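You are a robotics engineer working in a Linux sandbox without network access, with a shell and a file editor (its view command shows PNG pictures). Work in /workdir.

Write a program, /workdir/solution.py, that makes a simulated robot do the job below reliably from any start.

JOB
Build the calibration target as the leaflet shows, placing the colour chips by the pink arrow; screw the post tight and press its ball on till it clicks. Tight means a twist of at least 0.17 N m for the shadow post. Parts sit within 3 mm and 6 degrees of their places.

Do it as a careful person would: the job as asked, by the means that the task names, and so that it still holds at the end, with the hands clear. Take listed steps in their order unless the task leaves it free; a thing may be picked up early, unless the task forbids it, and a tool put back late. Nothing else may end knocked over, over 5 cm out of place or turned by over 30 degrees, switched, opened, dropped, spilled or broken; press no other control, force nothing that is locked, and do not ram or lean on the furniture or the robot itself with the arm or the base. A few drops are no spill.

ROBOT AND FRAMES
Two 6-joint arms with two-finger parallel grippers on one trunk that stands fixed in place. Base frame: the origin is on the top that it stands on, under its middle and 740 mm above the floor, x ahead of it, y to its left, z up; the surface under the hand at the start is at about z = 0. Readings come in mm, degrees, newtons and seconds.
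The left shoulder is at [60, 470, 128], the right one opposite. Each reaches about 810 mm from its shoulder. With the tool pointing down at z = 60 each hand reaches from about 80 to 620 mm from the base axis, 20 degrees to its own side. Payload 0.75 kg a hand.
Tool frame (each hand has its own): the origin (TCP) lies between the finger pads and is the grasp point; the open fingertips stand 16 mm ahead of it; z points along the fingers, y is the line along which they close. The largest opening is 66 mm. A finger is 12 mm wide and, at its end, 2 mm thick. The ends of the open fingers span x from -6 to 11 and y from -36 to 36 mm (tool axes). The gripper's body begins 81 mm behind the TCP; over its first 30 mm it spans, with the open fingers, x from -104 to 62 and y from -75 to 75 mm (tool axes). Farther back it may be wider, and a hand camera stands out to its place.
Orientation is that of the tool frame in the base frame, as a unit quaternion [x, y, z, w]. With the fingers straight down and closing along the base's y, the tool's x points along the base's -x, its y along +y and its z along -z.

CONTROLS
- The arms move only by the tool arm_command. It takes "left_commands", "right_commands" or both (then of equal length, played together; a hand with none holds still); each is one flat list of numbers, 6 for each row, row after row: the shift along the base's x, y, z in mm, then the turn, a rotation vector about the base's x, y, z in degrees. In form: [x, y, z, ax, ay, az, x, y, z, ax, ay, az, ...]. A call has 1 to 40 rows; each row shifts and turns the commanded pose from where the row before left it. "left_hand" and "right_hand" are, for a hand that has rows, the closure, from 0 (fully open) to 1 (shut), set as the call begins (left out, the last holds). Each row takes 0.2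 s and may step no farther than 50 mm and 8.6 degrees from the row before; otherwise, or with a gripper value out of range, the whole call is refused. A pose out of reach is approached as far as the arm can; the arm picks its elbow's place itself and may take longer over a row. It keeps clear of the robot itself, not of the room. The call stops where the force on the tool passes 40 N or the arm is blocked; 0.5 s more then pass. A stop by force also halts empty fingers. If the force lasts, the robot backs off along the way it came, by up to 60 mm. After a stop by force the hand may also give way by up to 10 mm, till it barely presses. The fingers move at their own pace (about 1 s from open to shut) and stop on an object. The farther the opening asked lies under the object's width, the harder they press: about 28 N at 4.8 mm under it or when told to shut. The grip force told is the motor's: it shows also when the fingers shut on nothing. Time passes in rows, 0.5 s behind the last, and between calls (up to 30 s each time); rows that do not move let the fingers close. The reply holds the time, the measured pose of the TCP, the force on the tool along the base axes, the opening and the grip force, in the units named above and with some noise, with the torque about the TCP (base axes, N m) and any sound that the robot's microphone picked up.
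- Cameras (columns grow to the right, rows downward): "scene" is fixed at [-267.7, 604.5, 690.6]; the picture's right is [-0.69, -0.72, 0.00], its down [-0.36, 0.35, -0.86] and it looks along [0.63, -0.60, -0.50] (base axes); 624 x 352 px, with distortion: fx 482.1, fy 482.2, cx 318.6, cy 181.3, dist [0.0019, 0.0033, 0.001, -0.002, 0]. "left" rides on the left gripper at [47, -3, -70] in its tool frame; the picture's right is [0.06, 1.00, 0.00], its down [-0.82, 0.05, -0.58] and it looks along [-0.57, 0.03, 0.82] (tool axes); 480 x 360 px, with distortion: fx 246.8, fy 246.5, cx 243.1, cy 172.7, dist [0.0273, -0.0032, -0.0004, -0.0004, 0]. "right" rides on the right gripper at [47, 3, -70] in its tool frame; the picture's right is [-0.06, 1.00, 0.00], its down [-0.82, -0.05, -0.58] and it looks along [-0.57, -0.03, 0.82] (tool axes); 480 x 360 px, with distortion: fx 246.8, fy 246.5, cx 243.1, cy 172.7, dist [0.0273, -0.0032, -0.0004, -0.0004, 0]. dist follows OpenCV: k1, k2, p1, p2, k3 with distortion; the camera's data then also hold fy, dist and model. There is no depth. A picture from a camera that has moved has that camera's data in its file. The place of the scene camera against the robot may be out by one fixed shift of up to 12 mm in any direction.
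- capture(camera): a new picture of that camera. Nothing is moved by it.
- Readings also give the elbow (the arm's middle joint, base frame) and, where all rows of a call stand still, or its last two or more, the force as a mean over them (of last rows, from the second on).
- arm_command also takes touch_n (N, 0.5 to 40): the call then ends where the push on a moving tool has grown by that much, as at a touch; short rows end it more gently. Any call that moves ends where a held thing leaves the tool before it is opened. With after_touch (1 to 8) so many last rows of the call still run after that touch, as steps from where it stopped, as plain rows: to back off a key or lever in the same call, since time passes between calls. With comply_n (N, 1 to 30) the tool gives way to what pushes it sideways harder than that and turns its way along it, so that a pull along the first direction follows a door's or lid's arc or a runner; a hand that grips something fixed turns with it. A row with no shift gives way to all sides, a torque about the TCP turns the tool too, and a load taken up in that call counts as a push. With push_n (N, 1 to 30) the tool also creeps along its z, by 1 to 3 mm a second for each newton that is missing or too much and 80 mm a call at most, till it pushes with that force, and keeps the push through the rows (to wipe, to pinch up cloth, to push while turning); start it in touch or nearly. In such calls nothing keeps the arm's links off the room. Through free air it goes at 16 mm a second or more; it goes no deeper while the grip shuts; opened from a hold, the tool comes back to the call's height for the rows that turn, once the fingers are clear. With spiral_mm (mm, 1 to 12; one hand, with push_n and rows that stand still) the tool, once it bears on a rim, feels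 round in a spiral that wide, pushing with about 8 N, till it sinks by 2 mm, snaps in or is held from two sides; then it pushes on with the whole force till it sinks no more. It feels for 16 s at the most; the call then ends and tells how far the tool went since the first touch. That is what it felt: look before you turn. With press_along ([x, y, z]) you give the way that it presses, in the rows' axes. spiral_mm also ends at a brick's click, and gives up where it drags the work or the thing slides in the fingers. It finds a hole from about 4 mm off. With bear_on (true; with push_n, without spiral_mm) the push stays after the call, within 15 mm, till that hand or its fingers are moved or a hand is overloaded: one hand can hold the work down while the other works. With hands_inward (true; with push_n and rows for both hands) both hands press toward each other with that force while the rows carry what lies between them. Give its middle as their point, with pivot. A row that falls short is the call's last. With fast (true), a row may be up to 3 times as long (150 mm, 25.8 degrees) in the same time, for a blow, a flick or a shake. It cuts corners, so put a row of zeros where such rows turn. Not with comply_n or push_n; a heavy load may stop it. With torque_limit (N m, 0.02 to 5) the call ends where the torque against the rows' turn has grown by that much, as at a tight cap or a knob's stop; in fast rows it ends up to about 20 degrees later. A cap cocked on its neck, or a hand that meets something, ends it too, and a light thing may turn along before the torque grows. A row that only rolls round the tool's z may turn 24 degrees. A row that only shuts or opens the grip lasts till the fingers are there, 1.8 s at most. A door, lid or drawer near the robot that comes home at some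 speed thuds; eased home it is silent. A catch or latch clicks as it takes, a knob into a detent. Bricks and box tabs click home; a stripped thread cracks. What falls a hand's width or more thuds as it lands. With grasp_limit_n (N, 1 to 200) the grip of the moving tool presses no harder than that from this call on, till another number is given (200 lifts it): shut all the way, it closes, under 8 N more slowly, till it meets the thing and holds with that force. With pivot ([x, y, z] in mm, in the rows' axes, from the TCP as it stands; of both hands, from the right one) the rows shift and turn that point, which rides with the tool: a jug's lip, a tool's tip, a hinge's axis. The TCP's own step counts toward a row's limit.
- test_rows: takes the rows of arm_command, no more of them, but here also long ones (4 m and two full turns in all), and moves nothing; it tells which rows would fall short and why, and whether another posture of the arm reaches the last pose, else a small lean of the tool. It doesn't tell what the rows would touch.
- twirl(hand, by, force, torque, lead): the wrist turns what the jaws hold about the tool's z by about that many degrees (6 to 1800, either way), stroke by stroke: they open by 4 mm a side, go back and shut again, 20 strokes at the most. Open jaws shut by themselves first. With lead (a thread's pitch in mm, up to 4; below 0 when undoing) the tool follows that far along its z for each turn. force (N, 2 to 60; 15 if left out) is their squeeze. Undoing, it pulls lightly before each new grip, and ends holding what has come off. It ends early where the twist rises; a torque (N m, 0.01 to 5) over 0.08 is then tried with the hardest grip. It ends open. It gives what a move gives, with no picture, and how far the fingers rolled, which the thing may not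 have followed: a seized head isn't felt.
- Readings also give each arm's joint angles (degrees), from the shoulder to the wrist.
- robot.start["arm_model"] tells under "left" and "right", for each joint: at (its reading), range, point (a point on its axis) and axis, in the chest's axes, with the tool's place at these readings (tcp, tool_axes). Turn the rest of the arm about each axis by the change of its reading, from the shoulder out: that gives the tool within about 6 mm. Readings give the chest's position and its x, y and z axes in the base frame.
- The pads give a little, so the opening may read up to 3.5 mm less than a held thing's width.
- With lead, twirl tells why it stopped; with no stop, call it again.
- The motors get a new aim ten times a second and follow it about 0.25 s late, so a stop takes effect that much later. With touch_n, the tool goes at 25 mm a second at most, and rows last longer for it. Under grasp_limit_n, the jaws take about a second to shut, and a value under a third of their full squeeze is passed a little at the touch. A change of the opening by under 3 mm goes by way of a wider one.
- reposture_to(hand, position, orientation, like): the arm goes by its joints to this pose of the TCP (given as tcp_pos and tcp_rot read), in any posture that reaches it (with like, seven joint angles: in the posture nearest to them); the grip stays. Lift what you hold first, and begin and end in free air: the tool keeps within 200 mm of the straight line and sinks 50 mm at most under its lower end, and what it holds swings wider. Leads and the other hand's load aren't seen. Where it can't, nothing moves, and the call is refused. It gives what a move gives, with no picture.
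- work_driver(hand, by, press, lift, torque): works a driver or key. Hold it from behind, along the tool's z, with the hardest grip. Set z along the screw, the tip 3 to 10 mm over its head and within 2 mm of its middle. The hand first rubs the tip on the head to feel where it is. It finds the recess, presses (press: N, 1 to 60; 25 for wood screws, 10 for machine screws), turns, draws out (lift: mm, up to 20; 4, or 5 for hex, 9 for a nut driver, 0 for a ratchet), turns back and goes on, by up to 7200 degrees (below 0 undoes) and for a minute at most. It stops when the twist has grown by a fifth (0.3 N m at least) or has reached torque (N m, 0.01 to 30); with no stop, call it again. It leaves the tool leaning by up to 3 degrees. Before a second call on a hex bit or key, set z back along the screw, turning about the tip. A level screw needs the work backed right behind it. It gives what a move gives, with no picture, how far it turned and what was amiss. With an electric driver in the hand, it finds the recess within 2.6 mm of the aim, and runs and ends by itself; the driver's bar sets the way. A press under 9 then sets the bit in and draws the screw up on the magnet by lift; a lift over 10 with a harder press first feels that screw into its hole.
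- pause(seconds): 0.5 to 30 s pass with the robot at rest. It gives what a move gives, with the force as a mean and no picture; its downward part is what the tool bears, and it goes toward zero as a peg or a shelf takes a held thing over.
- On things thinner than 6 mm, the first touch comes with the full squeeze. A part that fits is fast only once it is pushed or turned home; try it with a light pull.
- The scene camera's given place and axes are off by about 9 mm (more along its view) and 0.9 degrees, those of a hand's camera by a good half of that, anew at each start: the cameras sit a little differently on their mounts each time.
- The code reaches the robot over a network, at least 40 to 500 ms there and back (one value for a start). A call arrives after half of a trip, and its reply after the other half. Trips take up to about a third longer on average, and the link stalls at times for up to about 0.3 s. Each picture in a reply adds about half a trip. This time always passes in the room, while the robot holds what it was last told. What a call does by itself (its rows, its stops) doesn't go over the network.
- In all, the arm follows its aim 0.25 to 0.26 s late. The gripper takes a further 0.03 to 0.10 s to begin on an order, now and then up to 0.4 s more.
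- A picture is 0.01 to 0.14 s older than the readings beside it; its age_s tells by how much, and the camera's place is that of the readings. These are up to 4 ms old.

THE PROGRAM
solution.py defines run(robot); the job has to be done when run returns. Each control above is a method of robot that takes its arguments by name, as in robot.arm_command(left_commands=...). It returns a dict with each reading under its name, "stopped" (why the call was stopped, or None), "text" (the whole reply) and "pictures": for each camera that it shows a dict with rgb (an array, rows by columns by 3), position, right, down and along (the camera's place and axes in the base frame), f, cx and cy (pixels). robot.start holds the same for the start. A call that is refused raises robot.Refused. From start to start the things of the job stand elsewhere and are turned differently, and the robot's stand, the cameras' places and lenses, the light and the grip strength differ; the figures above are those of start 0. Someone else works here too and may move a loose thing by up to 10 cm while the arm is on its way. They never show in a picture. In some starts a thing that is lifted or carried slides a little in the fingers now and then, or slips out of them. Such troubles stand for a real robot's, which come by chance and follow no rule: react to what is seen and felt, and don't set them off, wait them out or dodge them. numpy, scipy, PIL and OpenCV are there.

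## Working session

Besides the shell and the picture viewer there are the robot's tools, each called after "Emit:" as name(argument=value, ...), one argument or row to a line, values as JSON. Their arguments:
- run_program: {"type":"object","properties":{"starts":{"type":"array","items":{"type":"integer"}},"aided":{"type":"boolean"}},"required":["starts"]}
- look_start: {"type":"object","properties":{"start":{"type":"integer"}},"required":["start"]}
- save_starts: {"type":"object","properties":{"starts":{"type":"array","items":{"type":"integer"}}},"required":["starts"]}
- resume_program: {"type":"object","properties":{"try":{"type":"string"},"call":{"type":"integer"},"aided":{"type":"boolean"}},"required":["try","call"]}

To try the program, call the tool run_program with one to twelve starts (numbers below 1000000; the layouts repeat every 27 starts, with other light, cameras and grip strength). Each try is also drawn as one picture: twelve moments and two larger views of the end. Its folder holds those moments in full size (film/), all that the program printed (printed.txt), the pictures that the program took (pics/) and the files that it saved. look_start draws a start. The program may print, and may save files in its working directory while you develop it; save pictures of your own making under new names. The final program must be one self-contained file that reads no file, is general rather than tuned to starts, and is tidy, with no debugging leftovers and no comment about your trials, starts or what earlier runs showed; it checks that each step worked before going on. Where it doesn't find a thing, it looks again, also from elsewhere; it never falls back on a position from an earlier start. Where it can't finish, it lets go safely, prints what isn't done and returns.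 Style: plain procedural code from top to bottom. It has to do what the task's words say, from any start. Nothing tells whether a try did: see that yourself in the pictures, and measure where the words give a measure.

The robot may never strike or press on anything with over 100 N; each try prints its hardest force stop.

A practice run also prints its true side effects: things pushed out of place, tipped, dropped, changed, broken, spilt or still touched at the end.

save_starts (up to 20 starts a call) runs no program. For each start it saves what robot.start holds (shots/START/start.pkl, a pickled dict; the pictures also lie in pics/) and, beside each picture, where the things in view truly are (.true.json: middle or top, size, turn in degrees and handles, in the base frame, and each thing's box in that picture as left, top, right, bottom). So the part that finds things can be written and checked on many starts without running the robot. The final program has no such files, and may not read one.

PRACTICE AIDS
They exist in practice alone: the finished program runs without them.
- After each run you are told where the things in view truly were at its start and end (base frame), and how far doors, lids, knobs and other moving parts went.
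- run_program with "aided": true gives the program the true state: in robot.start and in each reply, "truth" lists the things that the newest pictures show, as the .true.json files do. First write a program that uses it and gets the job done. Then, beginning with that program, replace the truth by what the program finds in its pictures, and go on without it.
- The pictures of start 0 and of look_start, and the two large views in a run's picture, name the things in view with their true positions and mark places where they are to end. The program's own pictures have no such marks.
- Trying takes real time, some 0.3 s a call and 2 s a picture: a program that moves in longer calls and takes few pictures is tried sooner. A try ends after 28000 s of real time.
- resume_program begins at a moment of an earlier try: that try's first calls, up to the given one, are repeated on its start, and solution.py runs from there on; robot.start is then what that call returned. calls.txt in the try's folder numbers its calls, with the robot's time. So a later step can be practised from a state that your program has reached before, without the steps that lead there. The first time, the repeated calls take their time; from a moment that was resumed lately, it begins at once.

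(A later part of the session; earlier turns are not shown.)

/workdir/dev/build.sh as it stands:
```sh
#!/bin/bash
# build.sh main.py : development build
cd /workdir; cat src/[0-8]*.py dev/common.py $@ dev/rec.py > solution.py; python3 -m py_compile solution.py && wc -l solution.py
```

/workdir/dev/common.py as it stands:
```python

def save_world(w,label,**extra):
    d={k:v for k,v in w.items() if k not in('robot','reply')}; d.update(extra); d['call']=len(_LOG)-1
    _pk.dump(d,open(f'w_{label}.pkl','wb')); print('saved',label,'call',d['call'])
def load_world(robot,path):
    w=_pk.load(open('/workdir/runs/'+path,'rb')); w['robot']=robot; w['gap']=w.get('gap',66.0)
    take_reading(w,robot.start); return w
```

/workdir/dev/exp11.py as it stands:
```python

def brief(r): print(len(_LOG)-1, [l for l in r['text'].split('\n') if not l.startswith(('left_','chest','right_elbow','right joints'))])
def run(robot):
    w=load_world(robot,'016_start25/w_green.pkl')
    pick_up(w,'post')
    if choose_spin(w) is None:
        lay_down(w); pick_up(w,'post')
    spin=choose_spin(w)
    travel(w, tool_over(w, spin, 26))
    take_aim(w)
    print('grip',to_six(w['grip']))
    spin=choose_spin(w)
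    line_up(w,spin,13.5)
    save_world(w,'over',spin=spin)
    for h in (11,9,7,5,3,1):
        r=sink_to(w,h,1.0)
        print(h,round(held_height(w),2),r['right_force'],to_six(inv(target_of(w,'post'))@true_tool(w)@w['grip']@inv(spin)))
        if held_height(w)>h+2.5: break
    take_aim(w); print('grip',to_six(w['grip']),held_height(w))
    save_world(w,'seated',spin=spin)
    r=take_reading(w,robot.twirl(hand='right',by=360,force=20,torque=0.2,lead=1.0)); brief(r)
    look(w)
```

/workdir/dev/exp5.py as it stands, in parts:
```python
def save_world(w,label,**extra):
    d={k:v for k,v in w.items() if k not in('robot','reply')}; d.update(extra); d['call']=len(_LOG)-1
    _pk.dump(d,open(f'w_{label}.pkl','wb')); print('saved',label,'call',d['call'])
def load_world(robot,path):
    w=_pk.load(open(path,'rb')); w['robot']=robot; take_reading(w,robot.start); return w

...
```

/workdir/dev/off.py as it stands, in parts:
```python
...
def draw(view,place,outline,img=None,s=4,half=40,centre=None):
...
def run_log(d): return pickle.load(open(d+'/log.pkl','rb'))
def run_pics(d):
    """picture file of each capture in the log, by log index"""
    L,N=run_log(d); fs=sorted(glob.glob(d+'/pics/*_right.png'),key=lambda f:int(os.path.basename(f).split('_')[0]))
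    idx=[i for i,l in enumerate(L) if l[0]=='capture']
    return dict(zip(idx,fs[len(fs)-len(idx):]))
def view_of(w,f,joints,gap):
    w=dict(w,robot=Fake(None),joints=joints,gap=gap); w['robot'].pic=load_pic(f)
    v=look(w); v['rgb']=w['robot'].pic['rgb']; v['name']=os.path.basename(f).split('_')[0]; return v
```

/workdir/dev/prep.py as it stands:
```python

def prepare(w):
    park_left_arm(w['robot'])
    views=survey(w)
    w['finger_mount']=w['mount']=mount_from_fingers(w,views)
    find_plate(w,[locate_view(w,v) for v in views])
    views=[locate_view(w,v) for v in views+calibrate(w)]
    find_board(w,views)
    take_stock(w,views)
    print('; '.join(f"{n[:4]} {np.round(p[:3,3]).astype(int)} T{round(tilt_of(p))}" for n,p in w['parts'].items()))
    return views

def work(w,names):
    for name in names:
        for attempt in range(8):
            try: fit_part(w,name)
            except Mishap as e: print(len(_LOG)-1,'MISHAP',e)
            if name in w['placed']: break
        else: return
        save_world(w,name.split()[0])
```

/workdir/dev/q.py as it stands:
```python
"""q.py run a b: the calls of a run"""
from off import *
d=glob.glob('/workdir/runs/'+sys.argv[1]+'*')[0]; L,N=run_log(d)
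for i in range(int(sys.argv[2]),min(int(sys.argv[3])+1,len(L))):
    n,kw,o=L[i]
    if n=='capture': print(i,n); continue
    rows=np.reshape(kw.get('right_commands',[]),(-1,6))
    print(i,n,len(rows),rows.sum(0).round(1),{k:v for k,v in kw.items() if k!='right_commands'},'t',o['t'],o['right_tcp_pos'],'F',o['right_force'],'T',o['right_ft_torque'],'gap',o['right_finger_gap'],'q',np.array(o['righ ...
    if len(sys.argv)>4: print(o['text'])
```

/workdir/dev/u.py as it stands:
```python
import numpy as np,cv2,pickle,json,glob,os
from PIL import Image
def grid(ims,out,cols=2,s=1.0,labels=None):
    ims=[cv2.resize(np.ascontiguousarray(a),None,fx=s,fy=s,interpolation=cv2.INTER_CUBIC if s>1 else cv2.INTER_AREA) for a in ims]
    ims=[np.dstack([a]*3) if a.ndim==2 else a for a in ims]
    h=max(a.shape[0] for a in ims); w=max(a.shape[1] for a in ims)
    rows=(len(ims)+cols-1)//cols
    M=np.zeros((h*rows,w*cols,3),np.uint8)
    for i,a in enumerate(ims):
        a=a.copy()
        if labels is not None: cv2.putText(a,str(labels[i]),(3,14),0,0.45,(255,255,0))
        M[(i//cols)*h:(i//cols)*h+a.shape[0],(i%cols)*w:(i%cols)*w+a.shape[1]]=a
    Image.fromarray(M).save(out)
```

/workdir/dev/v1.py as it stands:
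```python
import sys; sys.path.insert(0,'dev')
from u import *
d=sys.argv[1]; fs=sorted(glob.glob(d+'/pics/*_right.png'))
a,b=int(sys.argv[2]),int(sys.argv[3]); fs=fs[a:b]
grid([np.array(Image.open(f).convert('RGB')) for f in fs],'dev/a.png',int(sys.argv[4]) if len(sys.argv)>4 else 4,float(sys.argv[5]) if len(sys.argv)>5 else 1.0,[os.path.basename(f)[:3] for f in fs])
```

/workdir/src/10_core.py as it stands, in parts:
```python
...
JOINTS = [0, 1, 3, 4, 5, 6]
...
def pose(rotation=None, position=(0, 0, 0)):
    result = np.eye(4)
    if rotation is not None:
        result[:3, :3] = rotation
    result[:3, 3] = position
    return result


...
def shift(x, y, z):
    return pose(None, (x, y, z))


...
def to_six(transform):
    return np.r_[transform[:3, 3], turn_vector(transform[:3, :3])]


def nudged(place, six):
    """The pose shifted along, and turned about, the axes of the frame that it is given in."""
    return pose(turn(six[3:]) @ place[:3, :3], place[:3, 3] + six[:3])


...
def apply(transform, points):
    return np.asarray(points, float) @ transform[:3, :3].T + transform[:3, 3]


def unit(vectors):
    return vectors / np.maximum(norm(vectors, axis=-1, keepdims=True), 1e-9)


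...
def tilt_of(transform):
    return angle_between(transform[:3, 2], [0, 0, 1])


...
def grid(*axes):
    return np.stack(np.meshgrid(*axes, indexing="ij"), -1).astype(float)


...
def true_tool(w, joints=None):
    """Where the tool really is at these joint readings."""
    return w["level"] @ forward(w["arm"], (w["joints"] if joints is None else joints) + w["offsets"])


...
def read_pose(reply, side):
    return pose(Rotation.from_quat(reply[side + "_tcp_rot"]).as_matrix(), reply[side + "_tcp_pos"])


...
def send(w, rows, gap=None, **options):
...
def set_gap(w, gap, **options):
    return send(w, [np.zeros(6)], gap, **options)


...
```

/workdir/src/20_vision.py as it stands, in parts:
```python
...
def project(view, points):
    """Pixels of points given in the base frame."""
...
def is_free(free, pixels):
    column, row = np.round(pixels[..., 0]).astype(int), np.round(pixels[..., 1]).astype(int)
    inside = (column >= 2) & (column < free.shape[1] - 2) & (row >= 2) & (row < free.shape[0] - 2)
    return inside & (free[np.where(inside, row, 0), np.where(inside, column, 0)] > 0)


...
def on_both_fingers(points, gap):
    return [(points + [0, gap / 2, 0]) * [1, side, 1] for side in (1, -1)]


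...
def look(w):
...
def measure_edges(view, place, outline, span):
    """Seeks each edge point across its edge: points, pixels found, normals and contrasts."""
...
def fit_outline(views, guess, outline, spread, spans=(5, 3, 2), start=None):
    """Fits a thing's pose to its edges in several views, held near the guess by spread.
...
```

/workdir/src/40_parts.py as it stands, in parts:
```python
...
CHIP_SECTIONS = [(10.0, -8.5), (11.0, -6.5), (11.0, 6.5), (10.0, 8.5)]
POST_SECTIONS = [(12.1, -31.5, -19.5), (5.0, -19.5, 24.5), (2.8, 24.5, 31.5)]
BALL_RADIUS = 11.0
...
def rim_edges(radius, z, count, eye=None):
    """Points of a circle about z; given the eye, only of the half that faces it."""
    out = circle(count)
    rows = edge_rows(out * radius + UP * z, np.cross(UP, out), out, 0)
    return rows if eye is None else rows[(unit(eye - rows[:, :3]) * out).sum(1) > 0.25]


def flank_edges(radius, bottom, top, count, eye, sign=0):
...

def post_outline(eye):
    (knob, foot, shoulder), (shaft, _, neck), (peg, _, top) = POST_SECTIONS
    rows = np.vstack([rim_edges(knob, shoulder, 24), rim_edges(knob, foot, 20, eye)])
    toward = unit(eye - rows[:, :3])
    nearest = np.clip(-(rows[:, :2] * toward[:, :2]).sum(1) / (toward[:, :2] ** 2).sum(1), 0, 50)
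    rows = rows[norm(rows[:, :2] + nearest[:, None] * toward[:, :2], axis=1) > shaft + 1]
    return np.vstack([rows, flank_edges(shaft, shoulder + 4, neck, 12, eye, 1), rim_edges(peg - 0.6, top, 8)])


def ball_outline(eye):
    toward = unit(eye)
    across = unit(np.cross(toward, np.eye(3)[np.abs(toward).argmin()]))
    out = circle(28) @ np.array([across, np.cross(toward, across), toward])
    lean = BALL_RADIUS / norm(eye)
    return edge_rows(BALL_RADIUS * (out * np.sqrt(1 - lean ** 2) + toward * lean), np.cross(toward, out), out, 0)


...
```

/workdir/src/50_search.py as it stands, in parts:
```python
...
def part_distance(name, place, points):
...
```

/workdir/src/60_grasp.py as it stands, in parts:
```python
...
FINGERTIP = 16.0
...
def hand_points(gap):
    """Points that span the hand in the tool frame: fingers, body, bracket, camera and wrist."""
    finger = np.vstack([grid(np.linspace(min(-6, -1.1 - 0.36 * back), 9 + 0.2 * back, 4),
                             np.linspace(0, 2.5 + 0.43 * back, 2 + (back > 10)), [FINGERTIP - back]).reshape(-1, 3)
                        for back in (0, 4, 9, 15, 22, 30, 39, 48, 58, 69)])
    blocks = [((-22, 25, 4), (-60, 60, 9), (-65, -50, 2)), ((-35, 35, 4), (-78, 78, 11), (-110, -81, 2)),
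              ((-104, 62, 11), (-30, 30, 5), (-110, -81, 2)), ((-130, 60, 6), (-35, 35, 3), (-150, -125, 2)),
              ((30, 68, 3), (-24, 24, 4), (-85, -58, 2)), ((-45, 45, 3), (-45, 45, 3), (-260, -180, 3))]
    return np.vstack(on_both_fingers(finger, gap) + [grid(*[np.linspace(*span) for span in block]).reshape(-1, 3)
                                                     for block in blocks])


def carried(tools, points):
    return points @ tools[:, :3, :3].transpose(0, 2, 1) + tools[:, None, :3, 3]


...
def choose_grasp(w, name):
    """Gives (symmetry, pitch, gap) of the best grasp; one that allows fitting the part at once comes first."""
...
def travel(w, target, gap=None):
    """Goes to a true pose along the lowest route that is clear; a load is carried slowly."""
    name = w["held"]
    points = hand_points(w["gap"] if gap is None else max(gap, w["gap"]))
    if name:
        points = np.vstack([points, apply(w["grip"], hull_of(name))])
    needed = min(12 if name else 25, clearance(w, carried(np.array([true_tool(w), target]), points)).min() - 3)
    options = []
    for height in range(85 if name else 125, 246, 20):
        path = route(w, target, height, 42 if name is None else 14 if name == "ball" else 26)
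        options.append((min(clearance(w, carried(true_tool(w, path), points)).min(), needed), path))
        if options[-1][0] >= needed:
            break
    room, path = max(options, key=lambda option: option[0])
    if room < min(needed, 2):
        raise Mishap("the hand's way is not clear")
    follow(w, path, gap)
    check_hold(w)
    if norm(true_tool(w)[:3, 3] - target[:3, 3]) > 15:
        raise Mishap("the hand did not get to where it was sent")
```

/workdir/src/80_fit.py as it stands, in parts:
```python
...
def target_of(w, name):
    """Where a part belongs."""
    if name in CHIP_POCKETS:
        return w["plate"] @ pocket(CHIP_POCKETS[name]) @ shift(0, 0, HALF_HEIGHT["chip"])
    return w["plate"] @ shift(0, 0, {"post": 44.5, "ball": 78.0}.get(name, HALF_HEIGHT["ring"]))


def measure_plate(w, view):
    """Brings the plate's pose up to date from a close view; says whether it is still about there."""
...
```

View /workdir/dev/a.png

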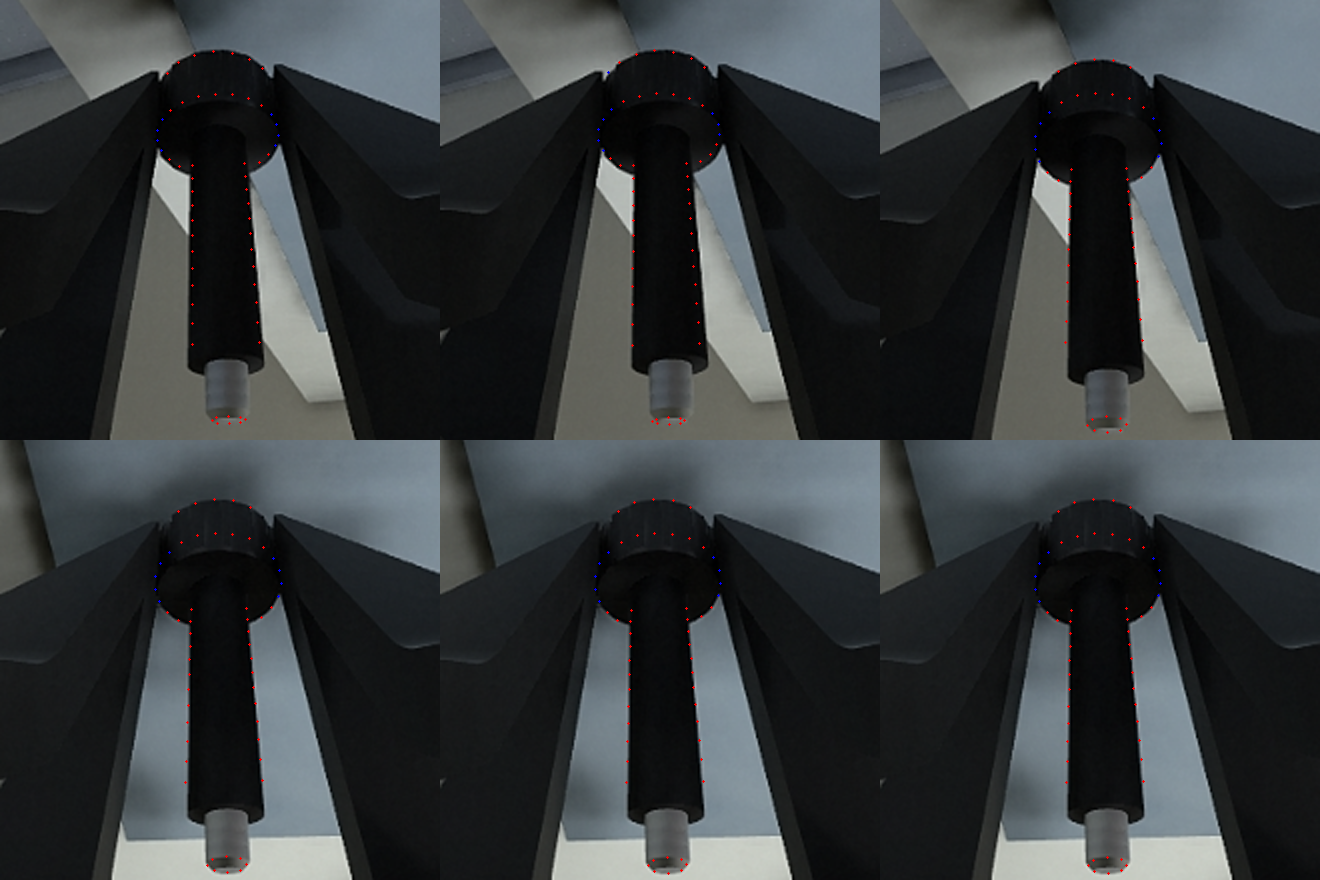

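```bash
cd /workdir/dev && cat > t3.py <<'EOF'
from off import *
d='/workdir/runs/018_start25'; L,N=run_log(d); P=run_pics(d)
ims=[]
for i,(c,r) in ((4,(250,150)),(20,(250,140)),(10,(255,150)),(12,(255,150))):
    im=np.array(Image.open(P[i]).convert('RGB')).astype(float)
    if i in(4,20): crop=im[r-75:r+75,c-45:c+45]; s=6
    else: crop=im[r-40:r+160,c-50:c+50]; s=4.5
    crop=np.uint8(255*np.clip(crop/160,0,1)**0.5)
    crop=cv2.resize(crop,None,fx=s,fy=s,interpolation=cv2.INTER_CUBIC); ims.append(crop[:900])
Image.fromarray(np.hstack(ims)).save('a.png')
EOF
python3 t3.py; grep -h -A12 '"shadow post"' ../shots/25/pics/*scene.true.json | head -5; python3 -c "
import json,glob
for f in glob.glob('/workdir/shots/25/pics/*scene.true.json'):
    for t in json.load(open(f))['things']:
        if 'post' in t['name'] or 'plate' in t['name'] or 'ring' in t['name']: print(t)"
```

```text
{"time_s": 0.0, "things": [{"name": "target plate", "centre": [360.0, -187.0, 30.0], "size": [180.0, 159.0, 40.0], "yaw": -90.0, "tilt": 0, "foot_top_z": [10.0, 50.0], "box": [273, 207, 345, 251]}, {"name": "black target ring", "centre": [469.0, -351.0, 17.0], "size": [28.0, 28.0, 13.0], "yaw": -152.0, "tilt": 0, "foot_top_z": [10.0, 23.0], "box": [309, 184, 319, 193]}, {"name": "grey target ring", "centre": [174.0, -297.0, 7.0], "size": [43.0, 43.0, 13.0], "yaw": 153.0, "tilt": 0, "foot_top_z": [0.0, 13.0], "box": [388, 230, 406, 245]}, {"name": "white target ring", "centre": [397.0, -370.0, 17.0], "size": [58.0, 58.0, 13.0], "yaw": 1.0, "tilt": 0, "foot_top_z": [10.0, 23.0], "box": [329, 186, 349, 201]}, {"name": "red colour chip", "centre": [403.0, 22.0, 19.0], "size": [22.0, 22.0, 17.0], "yaw": 111.0, "tilt": 0, "foot_top_z": [10.0, 27.0], "box": [230, 259, 242, 272]}, {"name": "orange colour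 chip", "centre": [312.0, -4.0, 19.0], "size": [22.0, 22.0, 17.0], "yaw": 129.0, "tilt": 0, "foot_top_z": [10.0, 27.0], "box": [269, 269, 280, 282]}, {"name": "yellow colour chip", "centre": [294.0, 45.0, 19.0], "size": [22.0, 22.0, 17.0], "yaw": 178.0, "tilt": 0, "foot_top_z": [10.0, 27.0], "box": [258, 284, 273, 299]}, {"name": "green colour chip", "centre": [457.0, -31.0, 19.0], "size": [22.0, 22.0, 17.0], "yaw": 147.0, "tilt": 0, "foot_top_z": [10.0, 27.0], "box": [230, 239, 241, 251]}, {"name": "blue colour chip", "centre": [350.0, -47.0, 19.0], "size": [22.0, 22.0, 17.0], "yaw": -96.0, "tilt": 0, "foot_top_z": [10.0, 27.0], "box": [267, 252, 281, 265]}, {"name": "purple colour chip", "centre": [191.0, -46.0, 9.0], "size": [22.0, 22.0, 17.0], "yaw": -42.0, "tilt": 0, "foot_top_z": [0.0, 17.0], "box": [325, 285, 338, 298]}, {"name": "shadow post", "centre": [254.0, -502.0, 42.0], "size": [25.0, 25.0, 63.0], "yaw": 145.0, "tilt": 0, "foot_top_z": [10.0, 73.0], "box": [402, 172, 412, 194]}, {"name": "post ball", "centre": [217.0, -399.0, 20.0], "size": [22.0, 22.0, 20.0], "yaw": 13.0, "tilt": 0, "foot_top_z": [10.0, 30.0], "box": [397, 205, 406, 214]}, {"name": "blue t-shirt", "centre": [508.0, 408.0, 39.0], "corners": [[385.0, 391.0, 9.0], [479.0, 294.0, 7.0], [594.0, 460.0, 66.0], [510.0, 503.0, 39.0]], "top_z": 108.0, "own_corners": [[569.0, 434.0, 5.0], [518.0, 386.0, 5.0], [401.0, 419.0, 5.0], [484.0, 448.0, 5.0]], "lies_open": 0.17, "neck": [492.0, 429.0, 82.0], "box": [-9, 340, 20, 365]}, {"name": "laundry basket", "centre": [490.0, 288.0, 38.0], "size": [290.0, 440.0, 75.0], "yaw": -180.0, "tilt": 0, "foot_top_z": [0.0, 75.0], "box": [98, 221, 234, 365]}, {"name": "orange t-shirt", "centre": [480.0, 189.0, 39.0], "corners": [[395.0, 228.0, 14.0], [412.0, 80.0,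 8.0], [580.0, 161.0, 10.0], [543.0, 291.0, 12.0]], "top_z": 132.0, "own_corners": [[475.0, 108.0, 6.0], [457.0, 184.0, 5.0], [578.0, 206.0, 5.0], [407.0, 128.0, 7.0]], "lies_open": 0.17, "neck": [533.0, 281.0, 6.0], "box": [114, 244, 213, 329]}, {"name": "target kit board", "centre": [360.0, -232.0, 8.0], "size": [560.0, 300.0, 16.0], "yaw": -90.0, "tilt": 0, "foot_top_z": [0.0, 16.0], "box": [205, 165, 423, 317]}]}
{'name': 'target plate', 'centre': [360.0, -187.0, 30.0], 'size': [180.0, 159.0, 40.0], 'yaw': -90.0, 'tilt': 0, 'foot_top_z': [10.0, 50.0], 'box': [273, 207, 345, 251]}
{'name': 'black target ring', 'centre': [469.0, -351.0, 17.0], 'size': [28.0, 28.0, 13.0], 'yaw': -152.0, 'tilt': 0, 'foot_top_z': [10.0, 23.0], 'box': [309, 184, 319, 193]}
{'name': 'grey target ring', 'centre': [174.0, -297.0, 7.0], 'size': [43.0, 43.0, 13.0], 'yaw': 153.0, 'tilt': 0, 'foot_top_z': [0.0, 13.0], 'box': [388, 230, 406, 245]}
{'name': 'white target ring', 'centre': [397.0, -370.0, 17.0], 'size': [58.0, 58.0, 13.0], 'yaw': 1.0, 'tilt': 0, 'foot_top_z': [10.0, 23.0], 'box': [329, 186, 349, 201]}
{'name': 'shadow post', 'centre': [254.0, -502.0, 42.0], 'size': [25.0, 25.0, 63.0], 'yaw': 145.0, 'tilt': 0, 'foot_top_z': [10.0, 73.0], 'box': [402, 172, 412, 194]}
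{'name': 'post ball', 'centre': [217.0, -399.0, 20.0], 'size': [22.0, 22.0, 20.0], 'yaw': 13.0, 'tilt': 0, 'foot_top_z': [10.0, 30.0], 'box': [397, 205, 406, 214]}
```

View /workdir/dev/a.png

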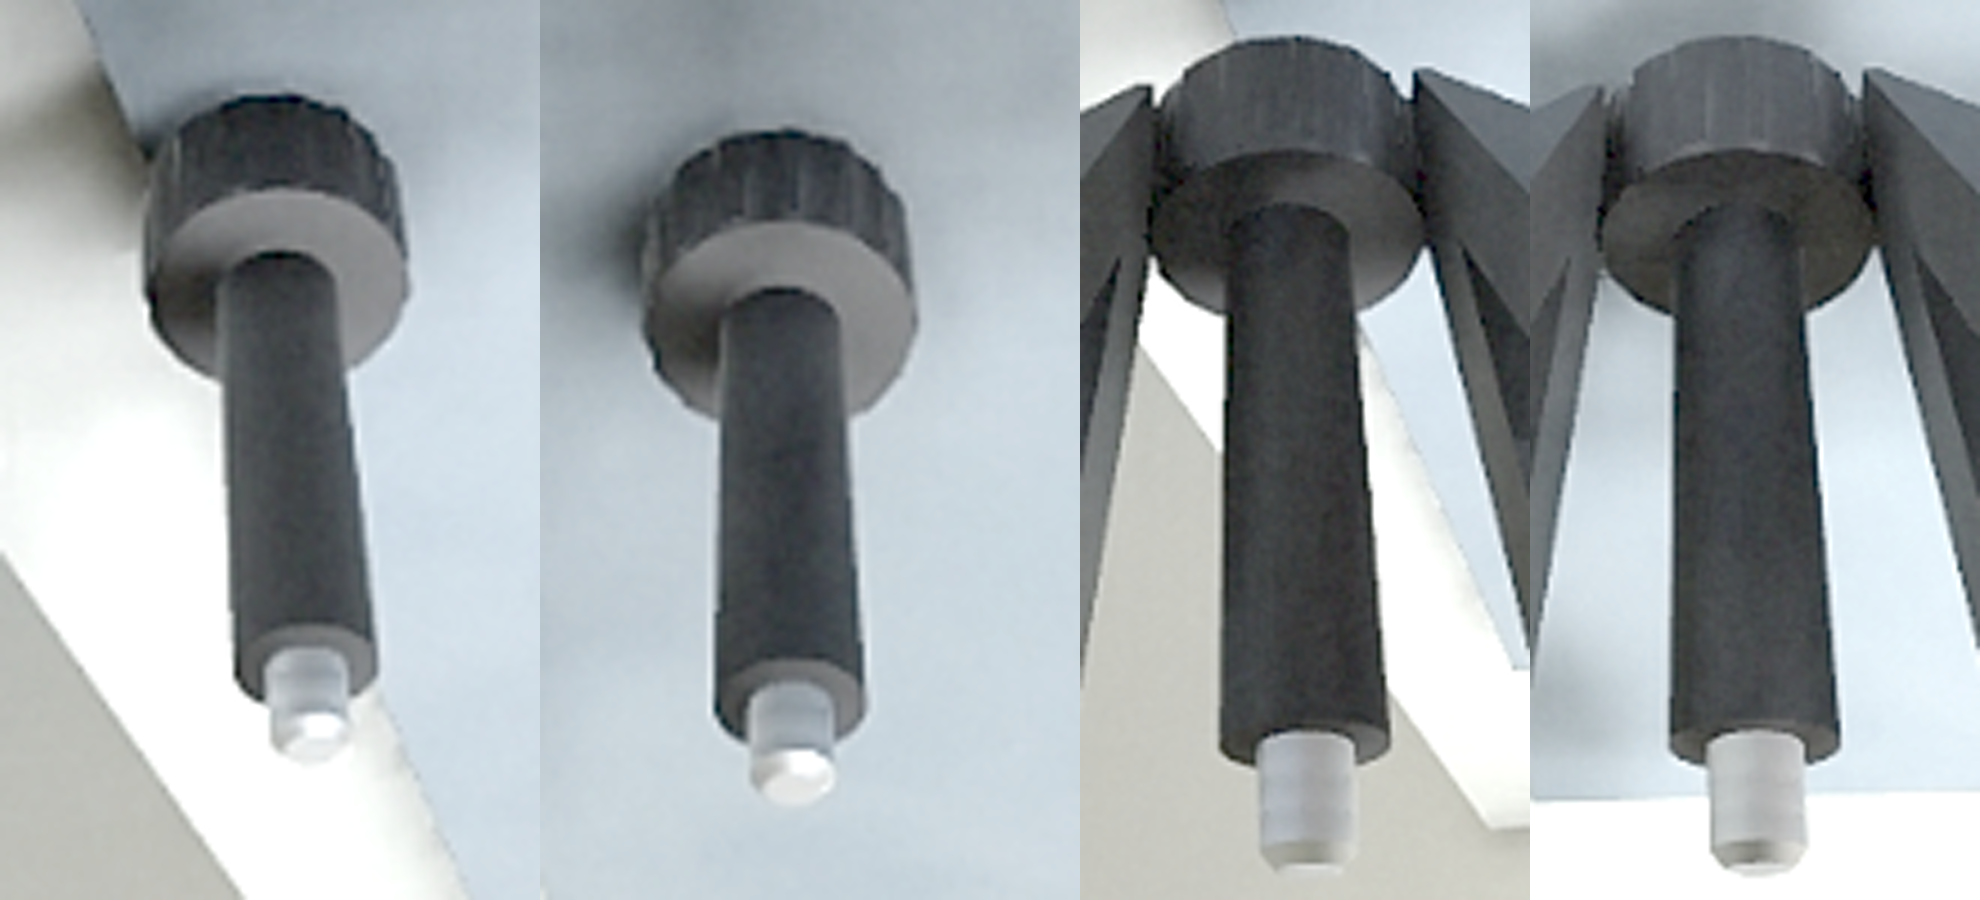

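```bash
cd /workdir/dev && cat > t4.py <<'EOF'
from off import *
d='/workdir/runs/018_start25'; L,N=run_log(d); P=run_pics(d)
w=pickle.load(open('/workdir/runs/016_start25/w_green.pkl','rb'))
def V(i):
    j=i-1
    while L[j][0]=='capture': j-=1
    q=np.array(L[j][2]['right_joint angles'])[JOINTS]
    return view_of(w,P[i],q,L[j][2]['right_finger_gap'])
views={i:V(i) for i in (2,4,10,12,18,20)}
for i in (10,12): views[i]['camera']=w['mount']
notes={(i,k):n for i,k,n in N}
poses0=[pose(None,notes[4,'pregrasp']['place'][:3,3]),notes[10,'grip']['before'],pose(None,notes[20,'pregrasp']['place'][:3,3])]
which={2:0,4:0,10:1,12:1,18:2,20:2}
def outl(eye,p):
    knob,kh,shaft,nh,peg,tip=p; foot=-31.5; shoulder=foot+kh; neck=foot+nh; top=31.5
    rows=np.vstack([rim_edges(knob,shoulder,24),rim_edges(knob,foot,20,eye)])
    toward=unit(eye-rows[:,:3])
    nearest=np.clip(-(rows[:,:2]*toward[:,:2]).sum(1)/(toward[:,:2]**2).sum(1),0,50)
    rows=rows[norm(rows[:,:2]+nearest[:,None]*toward[:,:2],axis=1)>shaft+1]
    far=rim_edges(shaft,neck,16); far=far[(far[:,:2]@unit(eye[:2])<0)&(np.abs(far[:,:2]@unit(eye[1::-1]*[1,-1]))>peg+0.3)]
    ft=rim_edges(tip,top,12); ft=ft[ft[:,:2]@unit(eye[:2])<-0.5]
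    return np.vstack([rows,flank_edges(shaft,shoulder+4,neck,12,eye,1),flank_edges(peg,neck+2,top-1.2,3,eye),far,rim_edges(peg,neck,10,eye),ft])
p=np.array([12.2,15,5.2,56,3,2.2]); x=np.r_[p,np.zeros(18)]
def PO(x,k):
    s=x[6+6*k:12+6*k].copy()
    return nudged(poses0[k],s)
for it,span in enumerate((5,4,3,2,2,2)):
    found={}
    for i,v in views.items():
        eye=apply(inv(PO(x,which[i])),v['camera'][:3,3])
        base=outl(eye,x[:6]); 
        pts,px,nr,c=measure_edges(v,PO(x,which[i]),lambda e:base,span)
        # derivative of the points with the parameters
        D=[]
        for k in range(6):
            q=x[:6].copy(); q[k]+=1e-4; o=outl(eye,q); D.append((o[:,:3]-base[:,:3])/1e-4)
        keep=is_free(v['free'],project(v,apply(PO(x,which[i]),base[:,:3])))
        found[i]=(pts,px,nr,np.clip((c-0.02)/0.06,0,1),np.array(D)[:,keep])
    x0=x.copy()
    def res(x):
        r=[]
        for i,v in views.items():
            pts,px,nr,t,D=found[i]
            r.append(t*((project(v,apply(PO(x,which[i]),pts+np.einsum('k,kij->ij',x[:6]-x0[:6],D)))-px)*nr).sum(1))
        r.append(x[[9,10,21,22]]*3); r.append(x[6:]*0.02); r.append(x[[11,23]])
        return np.concatenate(r)
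    s=least_squares(res,x,loss='soft_l1',f_scale=0.4); x=s.x
    print(span,x[:6],np.sqrt(np.mean(s.fun**2)).round(2))
for k in range(3): print(PO(x,k)[:3,3],tilt_of(PO(x,k)))
print(poses0[1][:3,3],tilt_of(poses0[1]))
montage([draw(v,PO(x,which[i]),lambda e:outl(e,x[:6]),img=np.uint8(255*np.clip(v['rgb']/160,0,1)**0.5),s=(2 if i in(10,12) else 4),half=(110 if i in(10,12) else 55)) for i,v in views.items()],'a.png',3,1.0)
EOF
python3 t4.py
```

```text
5 [12.02 14.06  5.49 56.24  2.93  2.21] 0.76
4 [12.04 14.07  5.49 56.21  2.97  2.28] 0.69
3 [12.03 14.1   5.48 56.22  2.96  2.28] 0.62
2 [12.02 14.09  5.48 56.19  2.95  2.21] 0.45
2 [12.02 14.07  5.48 56.18  2.96  2.21] 0.46
2 [12.02 14.07  5.48 56.18  2.96  2.21] 0.46
[ 248.46 -502.06   41.02] 0.2523452095480193
[ -7.67  -0.   -11.64] 164.35079281448594
[ 365.59 -468.83   40.63] 0.058753878412617234
[ -8.05   0.   -11.68] 164.5685118555855
```

View /workdir/dev/a.png

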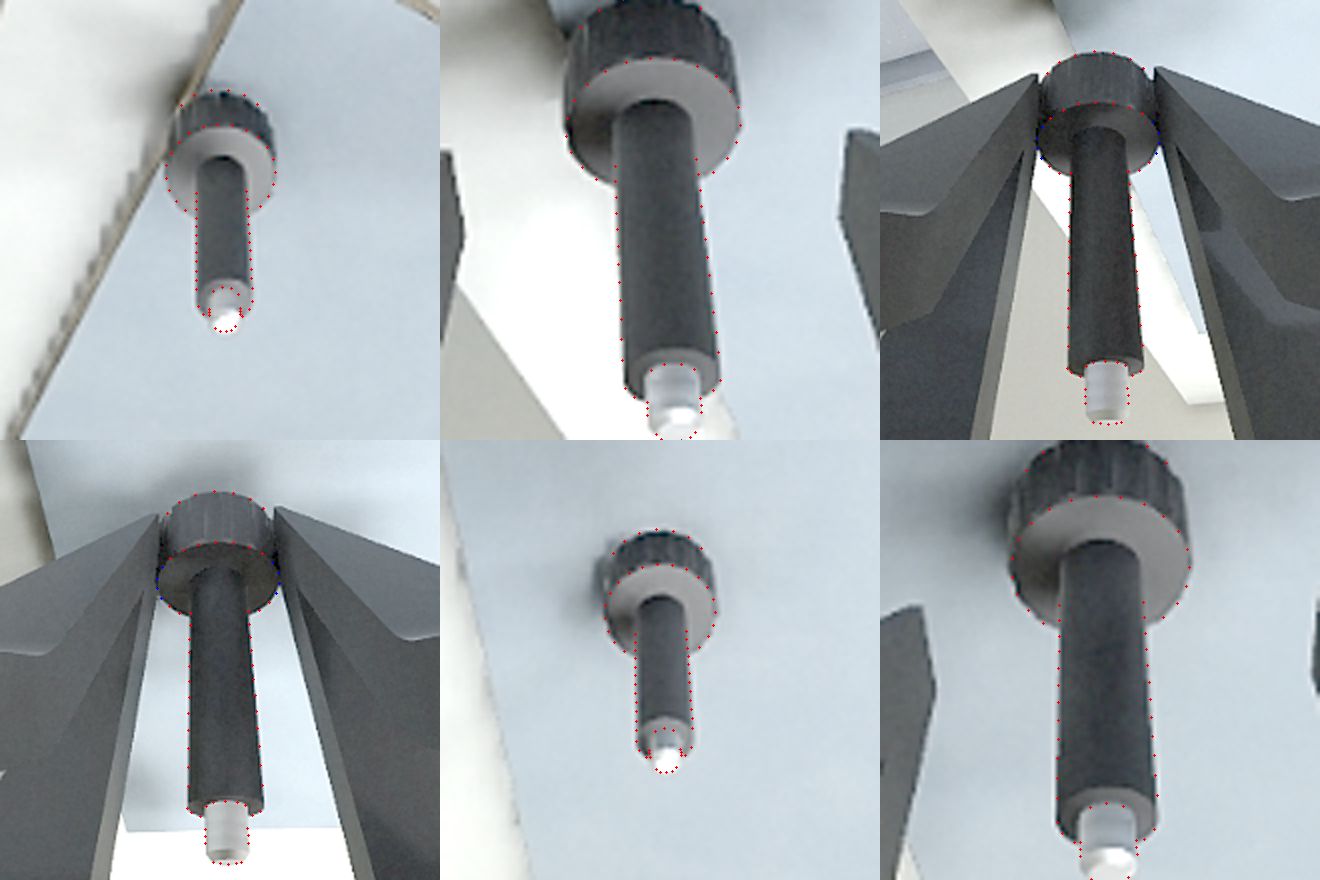

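```bash
cd /workdir && python3 - <<'EOF'
import re
p='src/40_parts.py'; s=open(p).read()
s=s.replace("POST_SECTIONS = [(12.1, -31.5, -19.5), (5.0, -19.5, 24.5), (2.8, 24.5, 31.5)]","POST_SECTIONS = [(12.0, -31.5, -17.5), (5.5, -17.5, 24.5), (3.0, 24.5, 31.5)]")
a=s.index("def post_outline"); b=s.index("def ball_outline")
s=s[:a]+'''def post_outline(eye):
    (knob, foot, shoulder), (shaft, _, neck), (peg, _, top) = POST_SECTIONS
    rows = np.vstack([rim_edges(knob, shoulder, 24), rim_edges(knob, foot, 20), rim_edges(shaft, neck, 10),
                      rim_edges(peg, neck, 8, eye), rim_edges(peg - 0.8, top, 6),
                      flank_edges(shaft, shoulder + 2, neck, 12, eye, 1), flank_edges(peg, neck + 2, top - 1, 2, eye)])
    toward = unit(eye - rows[:, None, :3]) * np.array([1.5, 4, 8, 13, 20, 30, 42, 56])[:, None]
    return rows[part_distance("post", np.eye(4), rows[:, None, :3] + toward).min(1) > -0.2]


'''+s[b:]
open(p,'w').write(s)
p='src/60_grasp.py'; s=open(p).read()
a=s.index("    finger = np.vstack([grid(np.linspace(min"); b=s.index("def carried")
s=s[:a]+'''    blade = [((min(-6, -1.1 - 0.36 * back), 9 + 0.2 * back, 4), (0, 2.5 + 0.43 * back, 2 + (back > 10)),
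              (FINGERTIP - back, 0, 1)) for back in (0, 4, 9, 15, 22, 30, 39, 48, 58, 69)]
    root = [((-22, 25, 4), (5, 40, 4), (-65, -50, 2))]
    body = [((-35, 35, 4), (-78, 78, 11), (-110, -81, 2)), ((-104, 62, 11), (-30, 30, 5), (-110, -81, 2)),
            ((-130, 60, 6), (-35, 35, 3), (-150, -125, 2)), ((30, 68, 3), (-24, 24, 4), (-85, -58, 2)),
            ((-45, 45, 3), (-45, 45, 3), (-260, -180, 3))]
    finger, rest = (np.vstack([grid(*[np.linspace(*span) for span in block]).reshape(-1, 3) for block in blocks])
                    for blocks in (blade + root, body))
    return np.vstack(on_both_fingers(finger, gap) + [rest])


'''+s[b:]
s=s.replace("true_tool(w)[:3, 3] - target[:3, 3]) > 15","true_tool(w)[:3, 3] - target[:3, 3]) > 30")
open(p,'w').write(s)
EOF
cd dev && cat > t1.py <<'EOF'
from off import *
w=pickle.load(open('/workdir/runs/016_start25/w_green.pkl','rb'))
name='post'
for xy in ((248,-502),(366,-468),(450,-400)):
    w['parts'][name]=shift(*xy,41.5)
    sym,pitch,gap=choose_grasp(w,name); print(xy,pitch,gap)
EOF
python3 t1.py; cd ..; dev/build.sh dev/prep.py dev/exp11.py
```

```text
(248, -502) 0.0 40.0
(366, -468) 0.0 40.0
(450, -400) 0.0 40.0
1511 solution.py
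```

Emit:
resume_program(
  try="016_start25",
  call=277,
)

```text
start 25: the program ran to its end; ended at 603 s after 24 calls; force stops 0; side effects: none; picture: runs/019_start25/film.png
truly, at the start (base frame, mm): target plate middle [360.0, -187.0, 30.0], turned -90.0 degrees; black target ring middle [469.0, -351.0, 17.0], turned -152.0 degrees; grey target ring middle [174.0, -297.0, 7.0], turned 153.0 degrees; white target ring middle [397.0, -370.0, 17.0], turned 1.0 degrees; red colour chip middle [403.0, 22.0, 19.0], turned 111.0 degrees; orange colour chip middle [312.0, -4.0, 19.0], turned 129.0 degrees; yellow colour chip middle [294.0, 45.0, 19.0], turned 178.0 degrees; green colour chip middle [457.0, -31.0, 19.0], turned 147.0 degrees; blue colour chip middle [350.0, -47.0, 19.0], turned -96.0 degrees; purple colour chip middle [191.0, -46.0, 9.0], turned -42.0 degrees; shadow post middle [254.0, -502.0, 42.0], turned 145.0 degrees; post ball middle [217.0, -399.0, 20.0], turned 13.0 degrees; blue t-shirt middle [508.0, 408.0, 39.0], its own corners (two of the hem, then the upper outer ends) [[569.0, 434.0, 5.0], [518.0, 386.0, 5.0], [401.0, 419.0, 5.0], [484.0, 448.0, 5.0]], the middle of its top edge [492.0, 429.0, 82.0], 17% lying open; laundry basket middle [490.0, 288.0, 38.0], turned -180.0 degrees; orange t-shirt middle [480.0, 189.0, 39.0], its own corners (two of the hem, then the upper outer ends) [[475.0, 108.0, 6.0], [457.0, 184.0, 5.0], [578.0, 206.0, 5.0], [407.0, 128.0, 7.0]], the middle of its top edge [533.0, 281.0, 6.0], 17% lying open; target kit board middle [360.0, -232.0, 8.0], turned -90.0 degrees
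truly, at the end (base frame, mm): target plate middle [360.0, -187.0, 30.0], turned -90.0 degrees; black target ring middle [361.0, -187.0, 33.0], turned -169.0 degrees; grey target ring middle [361.0, -188.0, 33.0], turned 144.0 degrees; white target ring middle [361.0, -187.0, 33.0], turned 22.0 degrees; red colour chip middle [421.0, -187.0, 35.0], turned -180.0 degrees; orange colour chip middle [330.0, -239.0, 35.0], turned 150.0 degrees; yellow colour chip middle [330.0, -135.0, 35.0], turned 120.0 degrees; green colour chip middle [391.0, -239.0, 35.0], turned 120.0 degrees; blue colour chip middle [390.0, -135.0, 35.0], turned -120.0 degrees; purple colour chip middle [300.0, -187.0, 35.0], turned 0.0 degrees; shadow post middle [360.0, -187.0, 74.0], turned -77.0 degrees; post ball middle [217.0, -399.0, 20.0], turned 13.0 degrees; target kit board middle [360.0, -232.0, 8.0], turned -90.0 degrees; blue t-shirt middle [508.0, 408.0, 39.0], its own corners (two of the hem, then the upper outer ends) [[569.0, 434.0, 5.0], [518.0, 386.0, 5.0], [401.0, 419.0, 5.0], [484.0, 448.0, 5.0]], the middle of its top edge [492.0, 429.0, 82.0], 17% lying open; leaflet middle [630.0, -188.0, 133.0], turned -90.0 degrees; laundry basket middle [490.0, 288.0, 38.0], turned -180.0 degrees
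grip [   0.02    0.2   -12.06    0.98 -179.74   -0.25]
saved over call 17
11 11.49 [-0.4, 1.5, 1.5] [-0.92 -0.12 11.49  0.08  0.23 -0.06]
9 9.7 [-1.6, -0.1, 5.6] [-0.99  0.01  9.7   0.06  0.11 -0.06]
7 9.09 [-0.4, 1.3, 7.3] [-1.08 -0.17  9.09  0.08  0.23 -0.06]
5 8.79 [-3.1, -1.3, 9.4] [-0.94 -0.13  8.79  0.08  0.23 -0.06]
grip [  -0.32    0.11  -12.34    0.97 -178.21    0.19] 8.806060693377882
saved seated call 22
23 ['t: 602.5', 'right_tcp_pos: [360.3, -181.3, 52.3]', 'right_tcp_rot: [0.89, 0.456, 0.011, -0.004]', 'right_force: [-2.3, -2.0, 0.7]', 'right_mean force: [-1.65, -1.2, 1.12]', 'right_ft_torque: [0.05, -0.03, -0.01]', 'right_finger_gap: 66.0', 'right_grip_force: 0.1', 'right_joint angles: [43.8, 17.8, 0.0, 100.8, 0.1, 60.0, 169.5]', 'fingers rolled: 256.0', 'strokes: 5']
cpu 1.6 calls 24
```

```bash
cd /workdir/dev && python3 show.py 019; python3 q.py 019 17 24; python3 q.py 019 23 23 t | tail -8; cd ..; python3 dev/v1.py runs/019_start25 3 12 3 0.9; tail -5 runs/019_start25/calls.txt
```

```text
2 locate post 0.78 (array([ 248.9, -501.8,   41.2]), 0, array([ 0.6,  0.4, -1.6]))
4 pregrasp post 0.67 0.7 (array([-0.7, -0.2, -0.1]), 0) pitch 0.0 gap 40.0
8 descended post {'miss': array([-0.52,  0.3 , -0.21])}
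9 closed post {'gap': 23.5}
12 grip post 0.76 [-0.   0.2 -0.2 -0.1  0.3  0. ] | 0.76 [ 0.   0.2 -0.2 -0.1  0.2  0. ] at [  0.    0.2 -12.1]
12 plate 0.83 47 [-0.2 -0.  -0.5 -0.   0.1 -0. ]
17 grip post 0.79 [ 0.1  0.  -0.1 -0.  -0.   0. ] | 0.79 [ 0.1  0.  -0.1 -0.  -0.   0. ] at [  0.1   0.2 -12.1]
17 plate 0.83 43 [ 0.1  0.1 -0.1 -0.   0.   0. ]
17 line_up post {'miss': array([-0.09, -0.17]), 'height': 13.56}
22 grip post 0.81 [-0.4 -0.1 -0.2 -0.3  1.5  0. ] | 0.81 [-0.3 -0.1 -0.3 -0.3  1.5  0. ] at [ -0.3   0.1 -12.3]
22 plate 0.82 42 [ 0.1  0.1 -0.1 -0.   0.   0. ]
17 capture
18 arm_command 4 [-0.  -0.  -2.4  0.1 -0.1  0. ] {} t 515.5 [359.7, -181.8, 70.1] F [-0.4, 1.5, 1.5] T [-0.01, 0.11, -0.07] gap 23.5 q [44.  15.9 99.9 -0.2 62.4 -0.9] 
19 arm_command 4 [ 0.6  0.6 -2.   0.1 -0.1  0. ] {} t 517.0 [359.8, -181.9, 68.3] F [-1.6, -0.1, 5.6] T [-0.14, 0.12, -0.05] gap 23.5 q [43.9 16.1 99.9 -0.2 62.3 -0.9] 
20 arm_command 4 [-0.  -0.  -2.  -0.1  0.1  0. ] {} t 518.5 [359.8, -181.7, 67.7] F [-0.4, 1.3, 7.3] T [-0.13, 0.13, -0.01] gap 23.5 q [ 43.9  16.1 100.1  -0.2  62.1  -0.9] 
21 arm_command 6 [ 0.1  0.1 -2.   0.1 -0.1  0. ] {} t 520.5 [359.7, -181.8, 67.4] F [-3.1, -1.3, 9.4] T [-0.19, 0.16, -0.04] gap 23.5 q [ 43.9  16.1 100.1  -0.2  62.1  -0.9] 
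22 capture
23 twirl 0 [0. 0. 0. 0. 0. 0.] {'hand': 'right', 'by': 360, 'force': 20, 'torque': 0.2, 'lead': 1.0} t 602.5 [360.3, -181.3, 52.3] F [-2.3, -2.0, 0.7] T [0.05, -0.03, -0.01] gap 66.0 q [ 43.8  17.8 100.8   0.1  60.  169.5] 
24 capture
right_finger_gap: 66.0
right_grip_force: 0.1
right_joint angles: [43.8, 17.8, 0.0, 100.8, 0.1, 60.0, 169.5]
right_elbow: [166.9, -367.0, 395.9]
chest position: [0.1, 0.1, 128.1]
chest axes: [[1.0, 0.0, 0.0], [0.0, 1.0, 0.0], [0.0, 0.0, 1.0]]
fingers rolled: 256.0
strokes: 5
297 518.5 s arm_command
298 520.5 s arm_command
299 520.7 s capture
300 602.5 s twirl
301 602.7 s capture
```

View /workdir/dev/a.png

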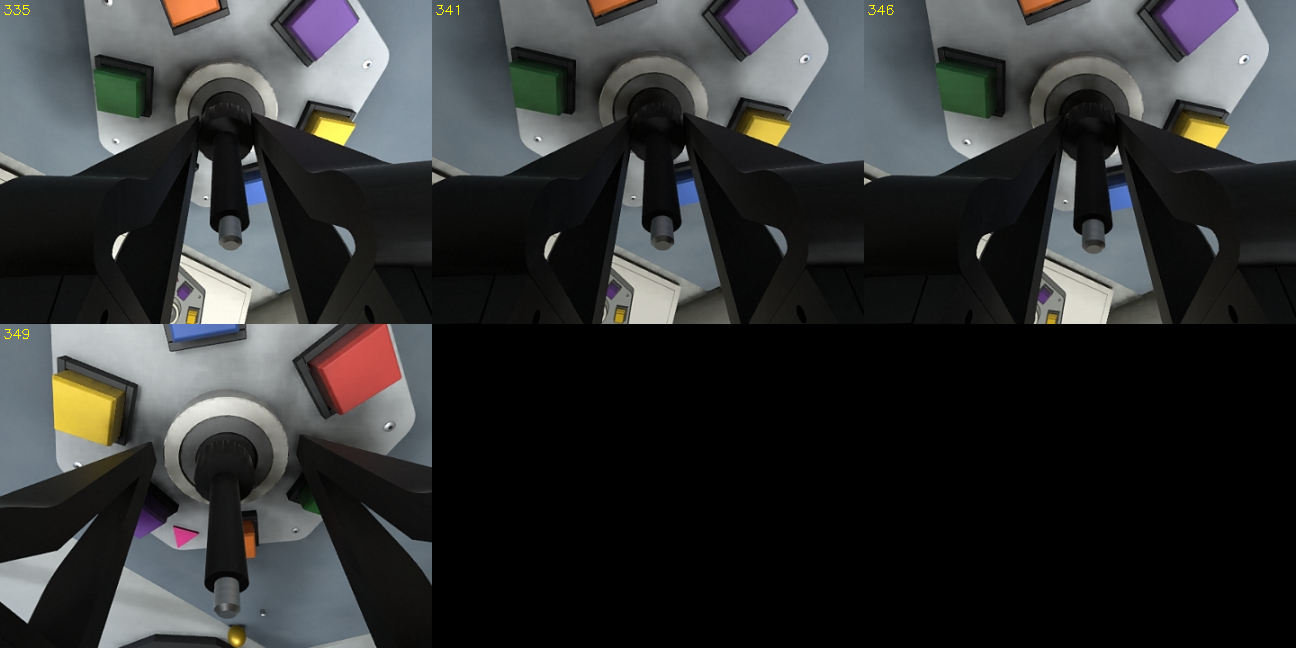

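```bash
cd /workdir && cat > dev/exp12.py <<'EOF'

def brief(r): print(len(_LOG)-1, [l for l in r['text'].split('\n') if not l.startswith(('left_','chest','right_elbow','right joints'))])
def post_now(w):
    v=look(w); measure_plate(w,v)
    place,share,_=fit_outline([v],w['post'],post_outline,[1,1,3,2,2,2],(5,3,2,2))
    w['post']=place; e=to_six(inv(target_of(w,'post'))@pose(place[:3,:3],place[:3,3]))
    t=inv(target_of(w,'post'))@true_tool(w)
    print('  post',round(share,2),e[:3],'tilt',round(tilt_of(place),1),'tool',t[:3,3],'q6',round(w['joints'][5]))
def roll(w,by,step=20,sink=0,**o):
    n=int(abs(by)/step)+1; z=read_pose(w['reply'],'right')[:3,2]
    r=send(w,[np.r_[z*sink/n,z*by/n]]*n,**o)
    print(' roll',by,'F',r['right_force'],'Tz',r['right_ft_torque'][2],'z',r['right_tcp_pos'],'q6',round(w['joints'][5]),'gap',w['gap'])
def run(robot):
    w=load_world(robot,'019_start25/w_seated.pkl')
    w['post']=true_tool(w)@w['grip']; w['held']=None
    post_now(w)
    roll(w,150,torque_limit=0.15); post_now(w)
    for k in range(6):
        set_gap(w,34); post_now(w)
        roll(w,-150-w['joints'][5],23); set_gap(w,0)
        for j in range(2):
            roll(w,150,10,torque_limit=0.15)
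            if w['reply']['stopped']: break
        post_now(w)
        if w['reply']['stopped']: break
    save_world(w,'turned')
EOF
dev/build.sh dev/prep.py dev/exp12.py
```

```text
1515 solution.py
```

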